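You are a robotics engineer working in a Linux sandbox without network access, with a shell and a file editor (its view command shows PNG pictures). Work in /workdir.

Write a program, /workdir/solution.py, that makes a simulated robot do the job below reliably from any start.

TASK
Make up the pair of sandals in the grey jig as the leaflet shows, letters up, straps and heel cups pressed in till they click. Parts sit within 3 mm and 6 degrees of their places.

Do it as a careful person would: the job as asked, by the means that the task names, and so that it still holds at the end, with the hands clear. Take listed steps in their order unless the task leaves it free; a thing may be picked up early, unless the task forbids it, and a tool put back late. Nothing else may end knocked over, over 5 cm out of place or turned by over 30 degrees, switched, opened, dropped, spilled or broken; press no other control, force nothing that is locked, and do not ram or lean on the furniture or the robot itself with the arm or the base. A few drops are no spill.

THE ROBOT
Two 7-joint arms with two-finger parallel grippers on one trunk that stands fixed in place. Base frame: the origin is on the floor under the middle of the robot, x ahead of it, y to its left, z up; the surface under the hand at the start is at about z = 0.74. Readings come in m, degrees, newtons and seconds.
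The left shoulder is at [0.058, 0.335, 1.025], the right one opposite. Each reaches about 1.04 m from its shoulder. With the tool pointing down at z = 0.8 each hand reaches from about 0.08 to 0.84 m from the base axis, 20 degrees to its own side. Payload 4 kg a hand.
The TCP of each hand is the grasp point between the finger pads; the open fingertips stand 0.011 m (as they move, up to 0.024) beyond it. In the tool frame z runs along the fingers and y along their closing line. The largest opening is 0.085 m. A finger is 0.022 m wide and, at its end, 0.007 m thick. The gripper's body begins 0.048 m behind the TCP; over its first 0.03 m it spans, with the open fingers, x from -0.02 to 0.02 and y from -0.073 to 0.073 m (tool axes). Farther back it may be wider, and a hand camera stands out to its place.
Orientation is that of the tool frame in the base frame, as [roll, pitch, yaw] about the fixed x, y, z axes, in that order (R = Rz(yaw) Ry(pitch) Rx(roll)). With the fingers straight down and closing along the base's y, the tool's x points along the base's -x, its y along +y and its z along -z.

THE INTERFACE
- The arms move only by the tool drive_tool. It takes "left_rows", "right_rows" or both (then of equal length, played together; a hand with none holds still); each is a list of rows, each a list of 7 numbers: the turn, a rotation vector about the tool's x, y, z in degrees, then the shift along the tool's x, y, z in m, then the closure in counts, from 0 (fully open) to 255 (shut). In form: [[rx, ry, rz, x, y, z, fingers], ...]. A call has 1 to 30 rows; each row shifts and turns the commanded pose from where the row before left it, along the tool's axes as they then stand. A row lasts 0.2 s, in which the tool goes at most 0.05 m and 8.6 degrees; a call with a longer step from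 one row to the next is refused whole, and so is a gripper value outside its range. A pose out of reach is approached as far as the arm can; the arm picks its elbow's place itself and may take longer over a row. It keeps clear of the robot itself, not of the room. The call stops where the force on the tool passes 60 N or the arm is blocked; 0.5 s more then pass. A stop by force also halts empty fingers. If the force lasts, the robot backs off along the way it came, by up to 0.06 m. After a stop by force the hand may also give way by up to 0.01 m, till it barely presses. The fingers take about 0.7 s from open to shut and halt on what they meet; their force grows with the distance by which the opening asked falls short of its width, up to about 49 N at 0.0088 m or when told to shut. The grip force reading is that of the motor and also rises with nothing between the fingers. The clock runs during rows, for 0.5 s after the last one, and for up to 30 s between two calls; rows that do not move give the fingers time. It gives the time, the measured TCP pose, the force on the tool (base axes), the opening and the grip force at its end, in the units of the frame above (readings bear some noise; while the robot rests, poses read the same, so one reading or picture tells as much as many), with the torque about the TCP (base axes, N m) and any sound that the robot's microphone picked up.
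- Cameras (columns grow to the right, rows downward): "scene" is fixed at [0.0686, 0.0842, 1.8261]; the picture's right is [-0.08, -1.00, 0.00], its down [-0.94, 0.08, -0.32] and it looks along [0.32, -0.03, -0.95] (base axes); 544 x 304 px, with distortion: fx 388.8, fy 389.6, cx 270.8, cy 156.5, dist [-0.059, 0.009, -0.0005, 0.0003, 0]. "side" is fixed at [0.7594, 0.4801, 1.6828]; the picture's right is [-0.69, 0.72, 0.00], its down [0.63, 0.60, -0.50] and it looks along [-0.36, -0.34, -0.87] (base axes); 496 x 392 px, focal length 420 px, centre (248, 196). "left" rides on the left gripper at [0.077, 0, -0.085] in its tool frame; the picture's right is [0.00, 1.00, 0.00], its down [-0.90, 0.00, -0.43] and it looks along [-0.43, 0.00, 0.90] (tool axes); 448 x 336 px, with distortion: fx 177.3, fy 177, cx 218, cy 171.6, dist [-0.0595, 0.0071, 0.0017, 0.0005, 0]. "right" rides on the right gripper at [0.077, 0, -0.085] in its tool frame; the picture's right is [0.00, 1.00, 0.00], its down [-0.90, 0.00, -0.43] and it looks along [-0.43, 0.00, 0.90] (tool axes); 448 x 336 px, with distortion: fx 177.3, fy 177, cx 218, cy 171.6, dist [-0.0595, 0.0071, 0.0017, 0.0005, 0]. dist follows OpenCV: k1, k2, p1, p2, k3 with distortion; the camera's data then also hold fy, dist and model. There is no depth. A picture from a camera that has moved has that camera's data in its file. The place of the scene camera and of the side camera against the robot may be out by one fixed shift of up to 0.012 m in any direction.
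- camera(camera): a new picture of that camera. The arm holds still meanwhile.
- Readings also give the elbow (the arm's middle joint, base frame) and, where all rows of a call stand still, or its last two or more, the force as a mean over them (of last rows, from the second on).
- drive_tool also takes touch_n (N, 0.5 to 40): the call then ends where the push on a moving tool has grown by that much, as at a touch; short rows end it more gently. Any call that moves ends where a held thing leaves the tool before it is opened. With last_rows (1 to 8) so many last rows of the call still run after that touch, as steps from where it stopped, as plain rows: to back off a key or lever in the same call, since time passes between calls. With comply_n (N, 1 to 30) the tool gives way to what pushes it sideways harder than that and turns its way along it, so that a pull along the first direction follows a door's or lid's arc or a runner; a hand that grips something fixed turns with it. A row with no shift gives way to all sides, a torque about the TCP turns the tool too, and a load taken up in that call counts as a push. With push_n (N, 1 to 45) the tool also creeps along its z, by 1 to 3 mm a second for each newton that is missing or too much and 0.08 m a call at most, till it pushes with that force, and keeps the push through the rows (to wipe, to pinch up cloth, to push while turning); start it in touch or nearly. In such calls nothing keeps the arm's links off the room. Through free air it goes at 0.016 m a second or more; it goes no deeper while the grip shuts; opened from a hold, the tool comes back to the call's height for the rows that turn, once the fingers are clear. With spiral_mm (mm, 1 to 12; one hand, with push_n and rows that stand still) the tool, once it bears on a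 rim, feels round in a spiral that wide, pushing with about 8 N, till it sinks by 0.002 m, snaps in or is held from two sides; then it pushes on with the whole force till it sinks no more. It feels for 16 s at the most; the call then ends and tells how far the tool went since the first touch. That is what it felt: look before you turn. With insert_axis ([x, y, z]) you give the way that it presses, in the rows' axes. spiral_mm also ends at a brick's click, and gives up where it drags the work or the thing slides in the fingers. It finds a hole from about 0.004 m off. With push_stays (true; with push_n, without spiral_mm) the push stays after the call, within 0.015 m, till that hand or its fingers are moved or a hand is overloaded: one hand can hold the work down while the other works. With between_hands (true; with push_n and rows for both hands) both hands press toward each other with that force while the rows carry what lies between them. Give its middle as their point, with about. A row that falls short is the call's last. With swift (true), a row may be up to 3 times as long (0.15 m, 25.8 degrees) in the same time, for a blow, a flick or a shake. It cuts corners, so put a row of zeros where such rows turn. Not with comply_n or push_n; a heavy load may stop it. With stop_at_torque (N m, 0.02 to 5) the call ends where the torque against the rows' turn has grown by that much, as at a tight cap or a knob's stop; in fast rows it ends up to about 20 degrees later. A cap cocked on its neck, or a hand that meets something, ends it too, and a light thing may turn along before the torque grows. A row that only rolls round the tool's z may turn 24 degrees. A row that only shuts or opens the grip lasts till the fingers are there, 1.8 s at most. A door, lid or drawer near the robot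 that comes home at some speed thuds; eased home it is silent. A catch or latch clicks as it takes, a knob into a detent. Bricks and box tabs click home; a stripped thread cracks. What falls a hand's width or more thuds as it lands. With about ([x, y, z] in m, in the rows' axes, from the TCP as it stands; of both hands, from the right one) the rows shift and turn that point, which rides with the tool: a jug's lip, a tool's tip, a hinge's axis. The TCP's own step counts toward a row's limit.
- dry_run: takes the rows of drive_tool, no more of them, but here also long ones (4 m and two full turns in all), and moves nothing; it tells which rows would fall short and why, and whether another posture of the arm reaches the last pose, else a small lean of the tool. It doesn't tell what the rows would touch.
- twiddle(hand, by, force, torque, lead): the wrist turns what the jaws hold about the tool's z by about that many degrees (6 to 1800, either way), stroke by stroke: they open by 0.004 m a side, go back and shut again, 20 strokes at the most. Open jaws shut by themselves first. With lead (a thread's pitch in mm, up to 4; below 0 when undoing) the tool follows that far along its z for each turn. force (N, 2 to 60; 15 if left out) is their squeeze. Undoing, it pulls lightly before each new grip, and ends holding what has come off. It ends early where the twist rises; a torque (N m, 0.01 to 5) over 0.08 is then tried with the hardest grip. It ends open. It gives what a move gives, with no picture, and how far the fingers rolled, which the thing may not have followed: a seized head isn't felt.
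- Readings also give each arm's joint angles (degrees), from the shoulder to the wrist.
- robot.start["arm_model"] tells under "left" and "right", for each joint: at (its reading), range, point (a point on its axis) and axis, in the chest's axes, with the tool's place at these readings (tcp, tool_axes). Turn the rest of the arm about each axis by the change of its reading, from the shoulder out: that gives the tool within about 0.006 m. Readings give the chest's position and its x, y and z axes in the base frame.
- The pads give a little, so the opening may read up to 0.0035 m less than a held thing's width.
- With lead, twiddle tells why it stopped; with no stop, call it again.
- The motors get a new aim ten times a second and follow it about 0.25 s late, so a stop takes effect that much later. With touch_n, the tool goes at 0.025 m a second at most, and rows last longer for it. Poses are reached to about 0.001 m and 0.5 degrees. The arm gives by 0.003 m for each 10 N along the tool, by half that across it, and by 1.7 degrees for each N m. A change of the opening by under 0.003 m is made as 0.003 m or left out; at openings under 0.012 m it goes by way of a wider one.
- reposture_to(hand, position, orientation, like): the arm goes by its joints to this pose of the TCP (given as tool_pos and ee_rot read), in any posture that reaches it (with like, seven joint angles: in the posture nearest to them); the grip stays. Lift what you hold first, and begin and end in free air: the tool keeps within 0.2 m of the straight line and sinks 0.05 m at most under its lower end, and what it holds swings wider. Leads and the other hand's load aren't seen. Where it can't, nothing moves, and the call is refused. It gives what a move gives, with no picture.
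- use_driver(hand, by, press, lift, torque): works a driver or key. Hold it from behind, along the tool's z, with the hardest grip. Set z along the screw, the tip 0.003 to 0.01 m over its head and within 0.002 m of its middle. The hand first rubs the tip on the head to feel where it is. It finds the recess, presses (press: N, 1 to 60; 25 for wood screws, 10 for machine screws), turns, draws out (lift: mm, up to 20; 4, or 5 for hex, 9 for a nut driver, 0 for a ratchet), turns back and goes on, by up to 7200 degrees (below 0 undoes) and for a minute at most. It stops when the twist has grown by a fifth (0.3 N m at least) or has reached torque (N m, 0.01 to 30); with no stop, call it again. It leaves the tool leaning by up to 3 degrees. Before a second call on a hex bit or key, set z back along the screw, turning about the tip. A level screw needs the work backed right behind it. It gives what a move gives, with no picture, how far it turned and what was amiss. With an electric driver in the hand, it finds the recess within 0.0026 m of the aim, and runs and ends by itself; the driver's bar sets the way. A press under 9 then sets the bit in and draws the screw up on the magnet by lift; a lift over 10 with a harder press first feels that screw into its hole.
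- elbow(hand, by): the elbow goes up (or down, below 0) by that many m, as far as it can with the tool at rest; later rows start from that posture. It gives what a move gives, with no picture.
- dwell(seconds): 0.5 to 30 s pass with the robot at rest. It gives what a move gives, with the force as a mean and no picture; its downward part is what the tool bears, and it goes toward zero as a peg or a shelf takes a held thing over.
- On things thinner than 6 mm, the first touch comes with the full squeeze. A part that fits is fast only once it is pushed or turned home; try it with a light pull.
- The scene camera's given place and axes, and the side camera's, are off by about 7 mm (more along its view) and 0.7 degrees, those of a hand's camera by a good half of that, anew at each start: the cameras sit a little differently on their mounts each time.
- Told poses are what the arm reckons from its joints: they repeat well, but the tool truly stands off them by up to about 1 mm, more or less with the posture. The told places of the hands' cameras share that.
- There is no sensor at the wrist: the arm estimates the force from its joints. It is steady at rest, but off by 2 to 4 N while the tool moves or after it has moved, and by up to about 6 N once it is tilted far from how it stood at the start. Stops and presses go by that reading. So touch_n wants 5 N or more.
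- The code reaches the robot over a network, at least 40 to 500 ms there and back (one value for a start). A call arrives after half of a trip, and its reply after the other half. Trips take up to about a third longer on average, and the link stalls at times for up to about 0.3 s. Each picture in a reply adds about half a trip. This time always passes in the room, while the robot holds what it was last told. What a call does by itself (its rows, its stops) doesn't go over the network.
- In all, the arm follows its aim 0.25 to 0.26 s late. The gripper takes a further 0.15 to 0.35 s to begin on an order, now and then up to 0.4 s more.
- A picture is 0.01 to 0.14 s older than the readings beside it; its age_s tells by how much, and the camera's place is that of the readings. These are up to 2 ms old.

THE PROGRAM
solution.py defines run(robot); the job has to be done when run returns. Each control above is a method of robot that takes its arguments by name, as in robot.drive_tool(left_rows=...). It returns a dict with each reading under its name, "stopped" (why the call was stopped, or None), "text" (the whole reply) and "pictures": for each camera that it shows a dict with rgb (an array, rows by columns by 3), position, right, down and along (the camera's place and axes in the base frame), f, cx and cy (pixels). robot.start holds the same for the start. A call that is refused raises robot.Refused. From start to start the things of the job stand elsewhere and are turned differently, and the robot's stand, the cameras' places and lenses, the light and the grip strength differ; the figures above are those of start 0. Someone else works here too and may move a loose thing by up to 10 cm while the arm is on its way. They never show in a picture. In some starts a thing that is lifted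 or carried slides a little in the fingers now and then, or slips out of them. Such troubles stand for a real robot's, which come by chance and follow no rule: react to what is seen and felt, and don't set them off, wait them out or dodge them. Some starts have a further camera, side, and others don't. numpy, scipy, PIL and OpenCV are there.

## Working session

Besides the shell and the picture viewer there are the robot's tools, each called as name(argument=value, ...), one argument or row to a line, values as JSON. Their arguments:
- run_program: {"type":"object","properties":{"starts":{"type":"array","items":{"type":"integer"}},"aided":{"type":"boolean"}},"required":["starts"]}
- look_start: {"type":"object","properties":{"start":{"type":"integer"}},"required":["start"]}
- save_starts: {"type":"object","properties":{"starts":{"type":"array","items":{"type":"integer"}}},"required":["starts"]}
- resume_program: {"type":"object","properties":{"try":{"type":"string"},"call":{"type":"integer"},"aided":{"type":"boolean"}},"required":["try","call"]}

Start 0 reads:
time: 0.0
left_tool_pos: [0.4817, 0.2518, 1.0143]
left_ee_rot: [-180.0, 0.1, -180.0]
left_contact_force: [0.0, 0.0, 0.0]
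left_torque: [0.0, 0.0, 0.0]
left_width: 0.0851
left_grasp_force: 0.1
left_joint angles: [-18.0, 23.2, -41.0, 89.6, 15.6, 73.0, 154.7]
left_elbow: [0.2121, 0.3871, 1.4129]
right_tool_pos: [0.5116, -0.1828, 1.0436]
right_ee_rot: [180.0, 0.0, -180.0]
right_contact_force: [0.0, 0.0, 0.0]
right_torque: [0.0, 0.0, 0.0]
right_width: 0.0851
right_grasp_force: 0.0
right_joint angles: [-9.4, 30.0, -46.5, 76.3, 21.5, 82.6, 144.1]
right_elbow: [0.2628, -0.371, 1.391]
chest position: [-0.0, 0.0, 1.0248]
chest axes: [[1.0, 0.0, 0.0], [0.0, 1.0, 0.0], [0.0, 0.0, 1.0]]
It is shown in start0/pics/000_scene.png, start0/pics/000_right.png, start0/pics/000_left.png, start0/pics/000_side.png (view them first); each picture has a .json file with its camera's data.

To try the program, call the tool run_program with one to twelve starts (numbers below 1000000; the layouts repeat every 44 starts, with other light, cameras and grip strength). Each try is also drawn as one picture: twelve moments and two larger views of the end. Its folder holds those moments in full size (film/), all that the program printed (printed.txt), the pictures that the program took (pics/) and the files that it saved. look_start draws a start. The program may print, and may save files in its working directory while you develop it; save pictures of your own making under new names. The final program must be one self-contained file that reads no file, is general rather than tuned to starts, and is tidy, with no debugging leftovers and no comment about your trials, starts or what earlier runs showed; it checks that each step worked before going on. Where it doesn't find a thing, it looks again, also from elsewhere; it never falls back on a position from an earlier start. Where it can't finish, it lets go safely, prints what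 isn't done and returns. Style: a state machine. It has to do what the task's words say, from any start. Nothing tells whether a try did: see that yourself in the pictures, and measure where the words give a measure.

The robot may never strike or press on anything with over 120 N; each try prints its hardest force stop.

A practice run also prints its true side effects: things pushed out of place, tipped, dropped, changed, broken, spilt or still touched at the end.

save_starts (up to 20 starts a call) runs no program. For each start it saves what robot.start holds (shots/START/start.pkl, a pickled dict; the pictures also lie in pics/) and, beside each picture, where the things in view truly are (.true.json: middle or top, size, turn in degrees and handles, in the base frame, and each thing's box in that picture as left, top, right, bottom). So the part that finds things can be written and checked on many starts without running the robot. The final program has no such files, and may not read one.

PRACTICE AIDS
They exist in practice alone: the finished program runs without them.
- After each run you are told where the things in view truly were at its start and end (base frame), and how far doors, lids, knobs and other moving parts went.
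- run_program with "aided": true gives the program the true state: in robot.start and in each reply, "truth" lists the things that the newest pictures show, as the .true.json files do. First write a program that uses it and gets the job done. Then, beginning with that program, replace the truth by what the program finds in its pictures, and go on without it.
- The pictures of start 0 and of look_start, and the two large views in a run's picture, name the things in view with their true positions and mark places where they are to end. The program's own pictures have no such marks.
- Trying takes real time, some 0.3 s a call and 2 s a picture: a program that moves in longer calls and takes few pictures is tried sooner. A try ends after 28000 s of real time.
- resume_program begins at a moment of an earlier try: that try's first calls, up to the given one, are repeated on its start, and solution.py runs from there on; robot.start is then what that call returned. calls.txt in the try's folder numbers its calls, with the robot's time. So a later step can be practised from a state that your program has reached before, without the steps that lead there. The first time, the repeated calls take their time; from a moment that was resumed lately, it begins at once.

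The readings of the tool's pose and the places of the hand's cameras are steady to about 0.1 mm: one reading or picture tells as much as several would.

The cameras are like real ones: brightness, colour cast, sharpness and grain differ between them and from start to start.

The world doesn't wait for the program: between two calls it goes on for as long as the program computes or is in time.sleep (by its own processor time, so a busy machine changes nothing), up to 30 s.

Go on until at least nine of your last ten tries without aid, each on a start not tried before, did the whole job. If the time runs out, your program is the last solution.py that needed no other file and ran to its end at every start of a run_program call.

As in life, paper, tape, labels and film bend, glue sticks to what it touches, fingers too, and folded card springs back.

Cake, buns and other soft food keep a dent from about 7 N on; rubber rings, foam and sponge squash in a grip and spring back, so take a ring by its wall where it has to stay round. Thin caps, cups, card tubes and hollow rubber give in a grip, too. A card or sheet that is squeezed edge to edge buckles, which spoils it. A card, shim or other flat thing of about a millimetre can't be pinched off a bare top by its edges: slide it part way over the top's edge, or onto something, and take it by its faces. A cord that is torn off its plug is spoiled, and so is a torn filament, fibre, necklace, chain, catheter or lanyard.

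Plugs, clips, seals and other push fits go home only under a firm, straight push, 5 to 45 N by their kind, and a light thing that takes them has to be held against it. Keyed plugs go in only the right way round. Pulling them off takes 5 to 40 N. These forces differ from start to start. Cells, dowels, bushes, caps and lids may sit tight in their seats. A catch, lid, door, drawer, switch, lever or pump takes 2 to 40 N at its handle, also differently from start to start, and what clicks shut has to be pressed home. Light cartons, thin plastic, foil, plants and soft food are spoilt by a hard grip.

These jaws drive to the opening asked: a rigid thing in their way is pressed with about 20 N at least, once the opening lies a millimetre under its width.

```bash
cd /workdir; ls -laR . | head -50; cat start0/pics/*.json
```

```text
.:
total 16
drwxr-xr-x  4 agent agent 4096 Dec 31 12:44 .
drwxr-xr-x 22 root  root  4096 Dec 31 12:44 ..
drwxr-xr-x  2 agent agent 4096 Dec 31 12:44 pics
drwxr-xr-x  3 agent agent 4096 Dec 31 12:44 start0

./pics:
total 8
drwxr-xr-x 2 agent agent 4096 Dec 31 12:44 .
drwxr-xr-x 4 agent agent 4096 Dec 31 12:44 ..

./start0:
total 12
drwxr-xr-x 3 agent agent 4096 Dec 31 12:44 .
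drwxr-xr-x 4 agent agent 4096 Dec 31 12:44 ..
drwxr-xr-x 2 agent agent 4096 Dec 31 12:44 pics

./start0/pics:
total 1112
drwxr-xr-x 2 agent agent   4096 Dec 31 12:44 .
drwxr-xr-x 3 agent agent   4096 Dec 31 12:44 ..
-rw-r--r-- 1 agent agent    273 Jan  1  1970 000_left.json
-rw-r--r-- 1 agent agent 219890 Jan  1  1970 000_left.png
-rw-r--r-- 1 agent agent    275 Jan  1  1970 000_right.json
-rw-r--r-- 1 agent agent 239355 Jan  1  1970 000_right.png
-rw-r--r-- 1 agent agent    276 Jan  1  1970 000_scene.json
-rw-r--r-- 1 agent agent 253052 Jan  1  1970 000_scene.png
-rw-r--r-- 1 agent agent    198 Jan  1  1970 000_side.json
-rw-r--r-- 1 agent agent 393959 Jan  1  1970 000_side.png
{"position": [0.4037, 0.2525, 1.0982], "right": [0.0017, 1.0, -0.0019], "down": [0.902, -0.0007, 0.4318], "along": [0.4318, -0.0024, -0.902], "f": 177.3, "cx": 218.0, "cy": 171.6, "fy": 177.0, "dist": [-0.0595, 0.0071, 0.0017, 0.0005, 0], "model": "radial", "age_s": 0.099}{"position": [0.4348, -0.1829, 1.1284], "right": [0.0017, 1.0, -0.001], "down": [0.9024, -0.0011, 0.4309], "along": [0.4309, -0.0016, -0.9024], "f": 177.3, "cx": 218.0, "cy": 171.6, "fy": 177.0, "dist": [-0.0595, 0.0071, 0.0017, 0.0005, 0], "model": "radial", "age_s": 0.115}{"position": [0.0686, 0.0842, 1.8261], "right": [-0.0849, -0.9964, 0.0], "down": [-0.9438, 0.0804, -0.3206], "along": [0.3195, -0.0272, -0.9472], "f": 388.8, "cx": 270.8, "cy": 156.5, "fy": 389.6, "dist": [-0.059, 0.009, -0.0005, 0.0003, 0], "model": "radial", "age_s": 0.115}{"position": [0.7594, 0.4801, 1.6828], "right": [-0.6904, 0.7234, 0.0], "down": [0.6286, 0.5998, -0.4951], "along": [-0.3582, -0.3418, -0.8688], "f": 419.7, "cx": 248.0, "cy": 196.0, "age_s": 0.129}
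```

View /workdir/start0/pics/000_scene.png

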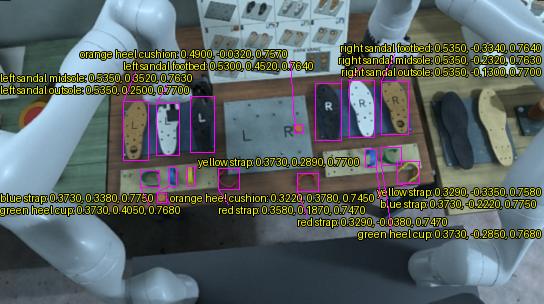

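View /workdir/start0/pics/000_right.png

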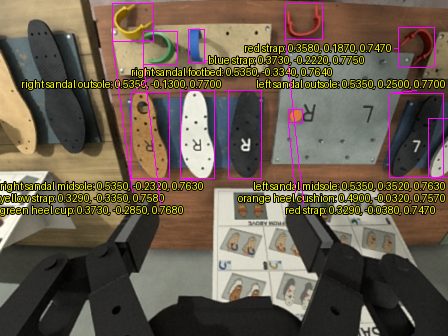

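View /workdir/start0/pics/000_left.png

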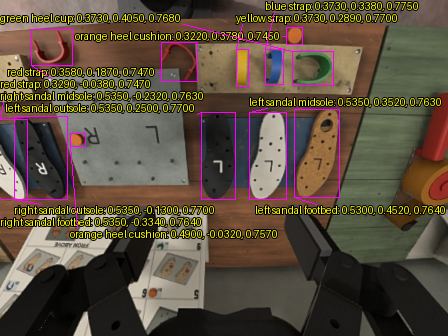

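View /workdir/start0/pics/000_side.png

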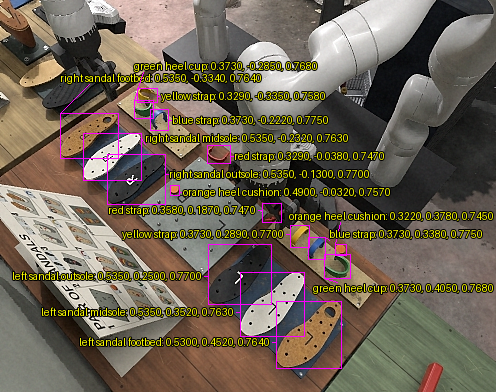

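save_starts(
  starts=[0,1,2,3,4,5,6,7,8,9,10,11,12,13,14,15,16,17,18,19],
)

```text
shots/0: start.pkl, pics/000_scene.true.json, pics/000_right.true.json, pics/000_left.true.json, pics/000_side.true.json
shots/1: start.pkl, pics/000_scene.true.json, pics/000_right.true.json, pics/000_left.true.json, pics/000_side.true.json
shots/2: start.pkl, pics/000_scene.true.json, pics/000_right.true.json, pics/000_left.true.json, pics/000_side.true.json
shots/3: start.pkl, pics/000_scene.true.json, pics/000_right.true.json, pics/000_left.true.json, pics/000_side.true.json
shots/4: start.pkl, pics/000_scene.true.json, pics/000_right.true.json, pics/000_left.true.json, pics/000_side.true.json
shots/5: start.pkl, pics/000_scene.true.json, pics/000_right.true.json, pics/000_left.true.json, pics/000_side.true.json
shots/6: start.pkl, pics/000_scene.true.json, pics/000_right.true.json, pics/000_left.true.json, pics/000_side.true.json
shots/7: start.pkl, pics/000_scene.true.json, pics/000_right.true.json, pics/000_left.true.json, pics/000_side.true.json
shots/8: start.pkl, pics/000_scene.true.json, pics/000_right.true.json, pics/000_left.true.json, pics/000_side.true.json
shots/9: start.pkl, pics/000_scene.true.json, pics/000_right.true.json, pics/000_left.true.json, pics/000_side.true.json
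shots/10: start.pkl, pics/000_scene.true.json, pics/000_right.true.json, pics/000_left.true.json, pics/000_side.true.json
shots/11: start.pkl, pics/000_scene.true.json, pics/000_right.true.json, pics/000_left.true.json, pics/000_side.true.json
shots/12: start.pkl, pics/000_scene.true.json, pics/000_right.true.json, pics/000_left.true.json, pics/000_side.true.json
shots/13: start.pkl, pics/000_scene.true.json, pics/000_right.true.json, pics/000_left.true.json, pics/000_side.true.json
shots/14: start.pkl, pics/000_scene.true.json, pics/000_right.true.json, pics/000_left.true.json, pics/000_side.true.json
shots/15: start.pkl, pics/000_scene.true.json, pics/000_right.true.json, pics/000_left.true.json, pics/000_side.true.json
shots/16: start.pkl, pics/000_scene.true.json, pics/000_right.true.json, pics/000_left.true.json, pics/000_side.true.json
shots/17: start.pkl, pics/000_scene.true.json, pics/000_right.true.json, pics/000_left.true.json, pics/000_side.true.json
shots/18: start.pkl, pics/000_scene.true.json, pics/000_right.true.json, pics/000_left.true.json, pics/000_side.true.json
shots/19: start.pkl, pics/000_scene.true.json, pics/000_right.true.json, pics/000_left.true.json, pics/000_side.true.json
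```

```bash
cd /workdir; ls -R shots | head -40; nproc; free -g; python3 -c "import cv2, scipy, numpy; print(cv2.__version__, scipy.__version__, numpy.__version__)"; python3 --version; pip list 2>/dev/null
```

```text
shots:
0
1
10
11
12
13
14
15
16
17
18
19
2
3
4
5
6
7
8
9

shots/0:
pics
start.pkl

shots/0/pics:
000_left.json
000_left.png
000_left.true.json
000_right.json
000_right.png
000_right.true.json
000_scene.json
000_scene.png
000_scene.true.json
000_side.json
000_side.png
000_side.true.json

2
               total        used        free      shared  buff/cache   available
Mem:               3           0           3           0           0           3
Swap:              0           0           0
4.12.0 1.16.1 2.3.5
Python 3.13.15
```

```bash
cd /workdir; cat shots/0/pics/000_scene.true.json; echo; python3 -c "
import pickle
d=pickle.load(open('shots/0/start.pkl','rb'))
for k,v in d.items():
    if k=='pictures':
        for c,p in v.items(): print(c,{a:(b.shape if hasattr(b,'shape') else b) for a,b in p.items()})
    else: print(k,':',v)
"
```

```text
{"time_s": 0.0, "things": [{"name": "left sandal outsole", "centre": [0.535, 0.25, 0.77], "size": [0.185, 0.07, 0.019], "yaw": 0.0, "tilt": 0, "foot_top_z": [0.76, 0.779], "box": [190, 96, 214, 152]}, {"name": "left sandal midsole", "centre": [0.535, 0.352, 0.763], "size": [0.185, 0.07, 0.006], "yaw": 0.0, "tilt": 0, "foot_top_z": [0.76, 0.766], "box": [156, 103, 179, 155]}, {"name": "left sandal footbed", "centre": [0.53, 0.452, 0.764], "size": [0.185, 0.07, 0.008], "yaw": -2.0, "tilt": 0, "foot_top_z": [0.76, 0.768], "box": [123, 101, 148, 160]}, {"name": "orange heel cushion", "centre": [0.322, 0.378, 0.745], "size": [0.024, 0.024, 0.01], "yaw": -61.0, "tilt": 0, "foot_top_z": [0.74, 0.75], "box": [157, 193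, 166, 202]}, {"name": "right sandal outsole", "centre": [0.535, -0.13, 0.77], "size": [0.185, 0.07, 0.019], "yaw": 0.0, "tilt": 0, "foot_top_z": [0.76, 0.779], "box": [315, 83, 341, 140]}, {"name": "right sandal midsole", "centre": [0.535, -0.232, 0.763], "size": [0.185, 0.07, 0.006], "yaw": 0.0, "tilt": 0, "foot_top_z": [0.76, 0.766], "box": [349, 80, 374, 137]}, {"name": "right sandal footbed", "centre": [0.535, -0.334, 0.764], "size": [0.185, 0.07, 0.008], "yaw": 0.0, "tilt": 0, "foot_top_z": [0.76, 0.768], "box": [381, 81, 408, 134]}, {"name": "orange heel cushion", "centre": [0.49, -0.032, 0.757], "size": [0.024, 0.024, 0.01], "yaw": -75.0, "tilt": 0, "foot_top_z": [0.752, 0.762], "box": [294, 124, 302, 133]}, {"name": "red strap", "centre": [0.358, 0.187, 0.747], "size": [0.014, 0.056, 0.044], "yaw": -56.0, "tilt": 90, "foot_top_z": [0.74, 0.754], "box": [218, 168, 239, 189]}, {"name": "yellow strap", "centre": [0.373, 0.289, 0.77], "size": [0.014, 0.054, 0.053], "yaw": -90.0, "tilt": 3, "foot_top_z": [0.744, 0.797], "box": [187, 166, 194, 186]}, {"name": "blue strap", "centre": [0.373, 0.338, 0.775], "size": [0.014, 0.047, 0.062], "yaw": -90.0, "tilt": 3, "foot_top_z": [0.744, 0.806], "box": [169, 167, 176, 186]}, {"name": "green heel cup", "centre": [0.373, 0.405, 0.768], "size": [0.049, 0.045, 0.048], "yaw": -90.0, "tilt": 0, "foot_top_z": [0.744, 0.792], "box": [140, 170, 159, 187]}, {"name": "red strap", "centre": [0.329, -0.038, 0.747], "size": [0.014, 0.056, 0.044], "yaw": 175.0, "tilt": 90, "foot_top_z": [0.74, 0.754], "box": [297, 173, 318, 191]}, {"name": "yellow strap", "centre": [0.329, -0.335, 0.758], "size": [0.014, 0.054, 0.053], "yaw": -8.0, "tilt": 69, "foot_top_z": [0.734, 0.782], "box": [397, 161, 419, 183]}, {"name": "blue strap", "centre": [0.373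, -0.222, 0.775], "size": [0.014, 0.047, 0.062], "yaw": -90.0, "tilt": 3, "foot_top_z": [0.744, 0.806], "box": [365, 149, 376, 167]}, {"name": "green heel cup", "centre": [0.373, -0.285, 0.768], "size": [0.049, 0.045, 0.048], "yaw": -90.0, "tilt": 0, "foot_top_z": [0.744, 0.792], "box": [381, 147, 401, 165]}]}
stopped : None
text : time: 0.0
left_tool_pos: [0.4817, 0.2518, 1.0143]
left_ee_rot: [-180.0, 0.1, -180.0]
left_contact_force: [0.0, 0.0, 0.0]
left_torque: [0.0, 0.0, 0.0]
left_width: 0.0851
left_grasp_force: 0.1
left_joint angles: [-18.0, 23.2, -41.0, 89.6, 15.6, 73.0, 154.7]
left_elbow: [0.2121, 0.3871, 1.4129]
right_tool_pos: [0.5116, -0.1828, 1.0436]
right_ee_rot: [180.0, 0.0, -180.0]
right_contact_force: [0.0, 0.0, 0.0]
right_torque: [0.0, 0.0, 0.0]
right_width: 0.0851
right_grasp_force: 0.0
right_joint angles: [-9.4, 30.0, -46.5, 76.3, 21.5, 82.6, 144.1]
right_elbow: [0.2628, -0.371, 1.391]
chest position: [-0.0, 0.0, 1.0248]
chest axes: [[1.0, 0.0, 0.0], [0.0, 1.0, 0.0], [0.0, 0.0, 1.0]]
time : 0.0
left_tool_pos : [0.4817, 0.2518, 1.0143]
left_ee_rot : [-180.0, 0.1, -180.0]
left_contact_force : [0.0, 0.0, 0.0]
left_torque : [0.0, 0.0, 0.0]
left_width : 0.0851
left_grasp_force : 0.1
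left_joint angles : [-18.0, 23.2, -41.0, 89.6, 15.6, 73.0, 154.7]
left_elbow : [0.2121, 0.3871, 1.4129]
right_tool_pos : [0.5116, -0.1828, 1.0436]
right_ee_rot : [180.0, 0.0, -180.0]
right_contact_force : [0.0, 0.0, 0.0]
right_torque : [0.0, 0.0, 0.0]
right_width : 0.0851
right_grasp_force : 0.0
right_joint angles : [-9.4, 30.0, -46.5, 76.3, 21.5, 82.6, 144.1]
right_elbow : [0.2628, -0.371, 1.391]
chest position : [-0.0, 0.0, 1.0248]
chest axes : [[1.0, 0.0, 0.0], [0.0, 1.0, 0.0], [0.0, 0.0, 1.0]]
scene {'position': (3,), 'right': (3,), 'down': (3,), 'along': (3,), 'f': 388.8, 'cx': 270.8, 'cy': 156.5, 'fy': 389.6, 'dist': (5,), 'model': 'radial', 'age_s': 0.115, 'rgb': (304, 544, 3)}
right {'position': (3,), 'right': (3,), 'down': (3,), 'along': (3,), 'f': 177.3, 'cx': 218.0, 'cy': 171.6, 'fy': 177.0, 'dist': (5,), 'model': 'radial', 'age_s': 0.115, 'rgb': (336, 448, 3)}
left {'position': (3,), 'right': (3,), 'down': (3,), 'along': (3,), 'f': 177.3, 'cx': 218.0, 'cy': 171.6, 'fy': 177.0, 'dist': (5,), 'model': 'radial', 'age_s': 0.099, 'rgb': (336, 448, 3)}
side {'position': (3,), 'right': (3,), 'down': (3,), 'along': (3,), 'f': 419.7, 'cx': 248.0, 'cy': 196.0, 'age_s': 0.129, 'rgb': (392, 496, 3)}
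arm_model : {'left': {'at': [-18.04, 23.16, -41.04, 89.59, 15.65, 73.04, 154.72], 'range': [[-175.0, 175.0], [-126.0, 126.0], [-175.0, 175.0], [2.0, 145.0], [-175.0, 175.0], [-117.0, 117.0], [-175.0, 175.0]], 'point': [[0.06, 0.33, -0.1284], [0.0583, 0.3351, 0.0], [0.135, 0.3668, 0.1934], [0.2115, 0.3866, 0.3885], [0.3897, 0.2957, 0.3297], [0.4813, 0.2522, 0.2989], [0.4815, 0.252, 0.1315]], 'axis': [[0.0, 0.0, -1.0], [-0.3096, 0.9509, 0.0], [0.374, 0.1218, 0.9194], [0.3404, 0.9041, -0.2582], [0.8653, -0.4087, -0.2901], [0.427, 0.9042, -0.0001], [0.0014, -0.0008, -1.0]], 'slides': [False, False, False, False, False, False, False], 'tcp': [0.4817, 0.2519, -0.0106], 'tool_axes': [[-1.0, -0.0001, -0.0014], [-0.0001, 1.0, -0.0008], [0.0014, -0.0008, -1.0]]}, 'right': {'at': [-9.4, 30.02, -46.54, 76.27, 21.47, 82.57, 144.08], 'range': [[-175.0, 175.0], [-126.0, 126.0], [-175.0, 175.0], [2.0, 145.0], [-175.0, 175.0], [-117.0, 117.0], [-175.0, 175.0]], 'point': [[0.06, -0.33, -0.1284], [0.0591, -0.3353, 0.0], [0.1619, -0.3588, 0.1821], [0.2626, -0.371, 0.3666], [0.4267, -0.2448, 0.3421], [0.5117, -0.183, 0.3284], [0.5116, -0.1828, 0.161]], 'axis': [[0.0, 0.0, 1.0], [0.1634, 0.9866, 0.0], [-0.4936, 0.0817, -0.8658], [-0.5077, 0.7813, 0.3632], [-0.8031, -0.5817, 0.1288], [-0.5866, 0.8099, 0.0002], [-0.0003, -0.0004, 1.0]], 'slides': [False, False, False, False, False, False, False], 'tcp': [0.5117, -0.1827, 0.0189], 'tool_axes': [[-1.0, 0.0, -0.0003], [0.0, 1.0, 0.0004], [0.0003, 0.0004, -1.0]]}}
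```

save_starts(
  starts=[20,21,22,23,24,25,26,27,28,29,30,31,32,33,34,35,36,37,38,39],
)

```text
shots/20: start.pkl, pics/000_scene.true.json, pics/000_right.true.json, pics/000_left.true.json, pics/000_side.true.json
shots/21: start.pkl, pics/000_scene.true.json, pics/000_right.true.json, pics/000_left.true.json, pics/000_side.true.json
shots/22: start.pkl, pics/000_scene.true.json, pics/000_right.true.json, pics/000_left.true.json, pics/000_side.true.json
shots/23: start.pkl, pics/000_scene.true.json, pics/000_right.true.json, pics/000_left.true.json, pics/000_side.true.json
shots/24: start.pkl, pics/000_scene.true.json, pics/000_right.true.json, pics/000_left.true.json, pics/000_side.true.json
shots/25: start.pkl, pics/000_scene.true.json, pics/000_right.true.json, pics/000_left.true.json, pics/000_side.true.json
shots/26: start.pkl, pics/000_scene.true.json, pics/000_right.true.json, pics/000_left.true.json, pics/000_side.true.json
shots/27: start.pkl, pics/000_scene.true.json, pics/000_right.true.json, pics/000_left.true.json, pics/000_side.true.json
shots/28: start.pkl, pics/000_scene.true.json, pics/000_right.true.json, pics/000_left.true.json, pics/000_side.true.json
shots/29: start.pkl, pics/000_scene.true.json, pics/000_right.true.json, pics/000_left.true.json, pics/000_side.true.json
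shots/30: start.pkl, pics/000_scene.true.json, pics/000_right.true.json, pics/000_left.true.json, pics/000_side.true.json
shots/31: start.pkl, pics/000_scene.true.json, pics/000_right.true.json, pics/000_left.true.json, pics/000_side.true.json
shots/32: start.pkl, pics/000_scene.true.json, pics/000_right.true.json, pics/000_left.true.json, pics/000_side.true.json
shots/33: start.pkl, pics/000_scene.true.json, pics/000_right.true.json, pics/000_left.true.json, pics/000_side.true.json
shots/34: start.pkl, pics/000_scene.true.json, pics/000_right.true.json, pics/000_left.true.json, pics/000_side.true.json
shots/35: start.pkl, pics/000_scene.true.json, pics/000_right.true.json, pics/000_left.true.json, pics/000_side.true.json
shots/36: start.pkl, pics/000_scene.true.json, pics/000_right.true.json, pics/000_left.true.json, pics/000_side.true.json
shots/37: start.pkl, pics/000_scene.true.json, pics/000_right.true.json, pics/000_left.true.json, pics/000_side.true.json
shots/38: start.pkl, pics/000_scene.true.json, pics/000_right.true.json, pics/000_left.true.json, pics/000_side.true.json
shots/39: start.pkl, pics/000_scene.true.json, pics/000_right.true.json, pics/000_left.true.json, pics/000_side.true.json
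```

save_starts(
  starts=[40,41,42,43],
)

```text
shots/40: start.pkl, pics/000_scene.true.json, pics/000_right.true.json, pics/000_left.true.json, pics/000_side.true.json
shots/41: start.pkl, pics/000_scene.true.json, pics/000_right.true.json, pics/000_left.true.json, pics/000_side.true.json
shots/42: start.pkl, pics/000_scene.true.json, pics/000_right.true.json, pics/000_left.true.json, pics/000_side.true.json
shots/43: start.pkl, pics/000_scene.true.json, pics/000_right.true.json, pics/000_left.true.json, pics/000_side.true.json
```

```bash
cd /workdir; mkdir -p v tools; cat > tools/u.py <<'E'
import pickle, json, numpy as np, cv2, glob, os
def st(n): return pickle.load(open(f'/workdir/shots/{n}/start.pkl','rb'))
def truth(n):
    out={}
    for f in sorted(glob.glob(f'/workdir/shots/{n}/pics/*.true.json')):
        for t in json.load(open(f))['things']:
            out[(t['name'],tuple(t['centre']))]=t
    return list(out.values())
def up(im,s): return cv2.resize(im,None,fx=s,fy=s,interpolation=cv2.INTER_CUBIC)
def save(name,rgb): cv2.imwrite('/workdir/v/'+name+'.png',rgb[...,::-1] if rgb.ndim==3 else rgb)
def grid(ims,nc):
    h=max(i.shape[0] for i in ims); w=max(i.shape[1] for i in ims)
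    nr=(len(ims)+nc-1)//nc
    o=np.zeros((nr*h,nc*w,3),np.uint8)
    for k,i in enumerate(ims):
        if i.ndim==2: i=np.dstack([i]*3)
        o[k//nc*h:k//nc*h+i.shape[0],k%nc*w:k%nc*w+i.shape[1]]=i
    return o
def lab(im,t):
    im=np.ascontiguousarray(im).copy(); cv2.putText(im,str(t),(3,16),0,0.55,(0,0,0),3); cv2.putText(im,str(t),(3,16),0,0.55,(255,255,0),1); return im
E
cd tools; python3 -c "
from u import *
d=st(0)
for c,p in d['pictures'].items(): save('s0_'+c,up(p['rgb'],3))
save('scenes_a',grid([lab(st(n)['pictures']['scene']['rgb'],n) for n in range(12)],3))
"
```

```text
(no output)
```

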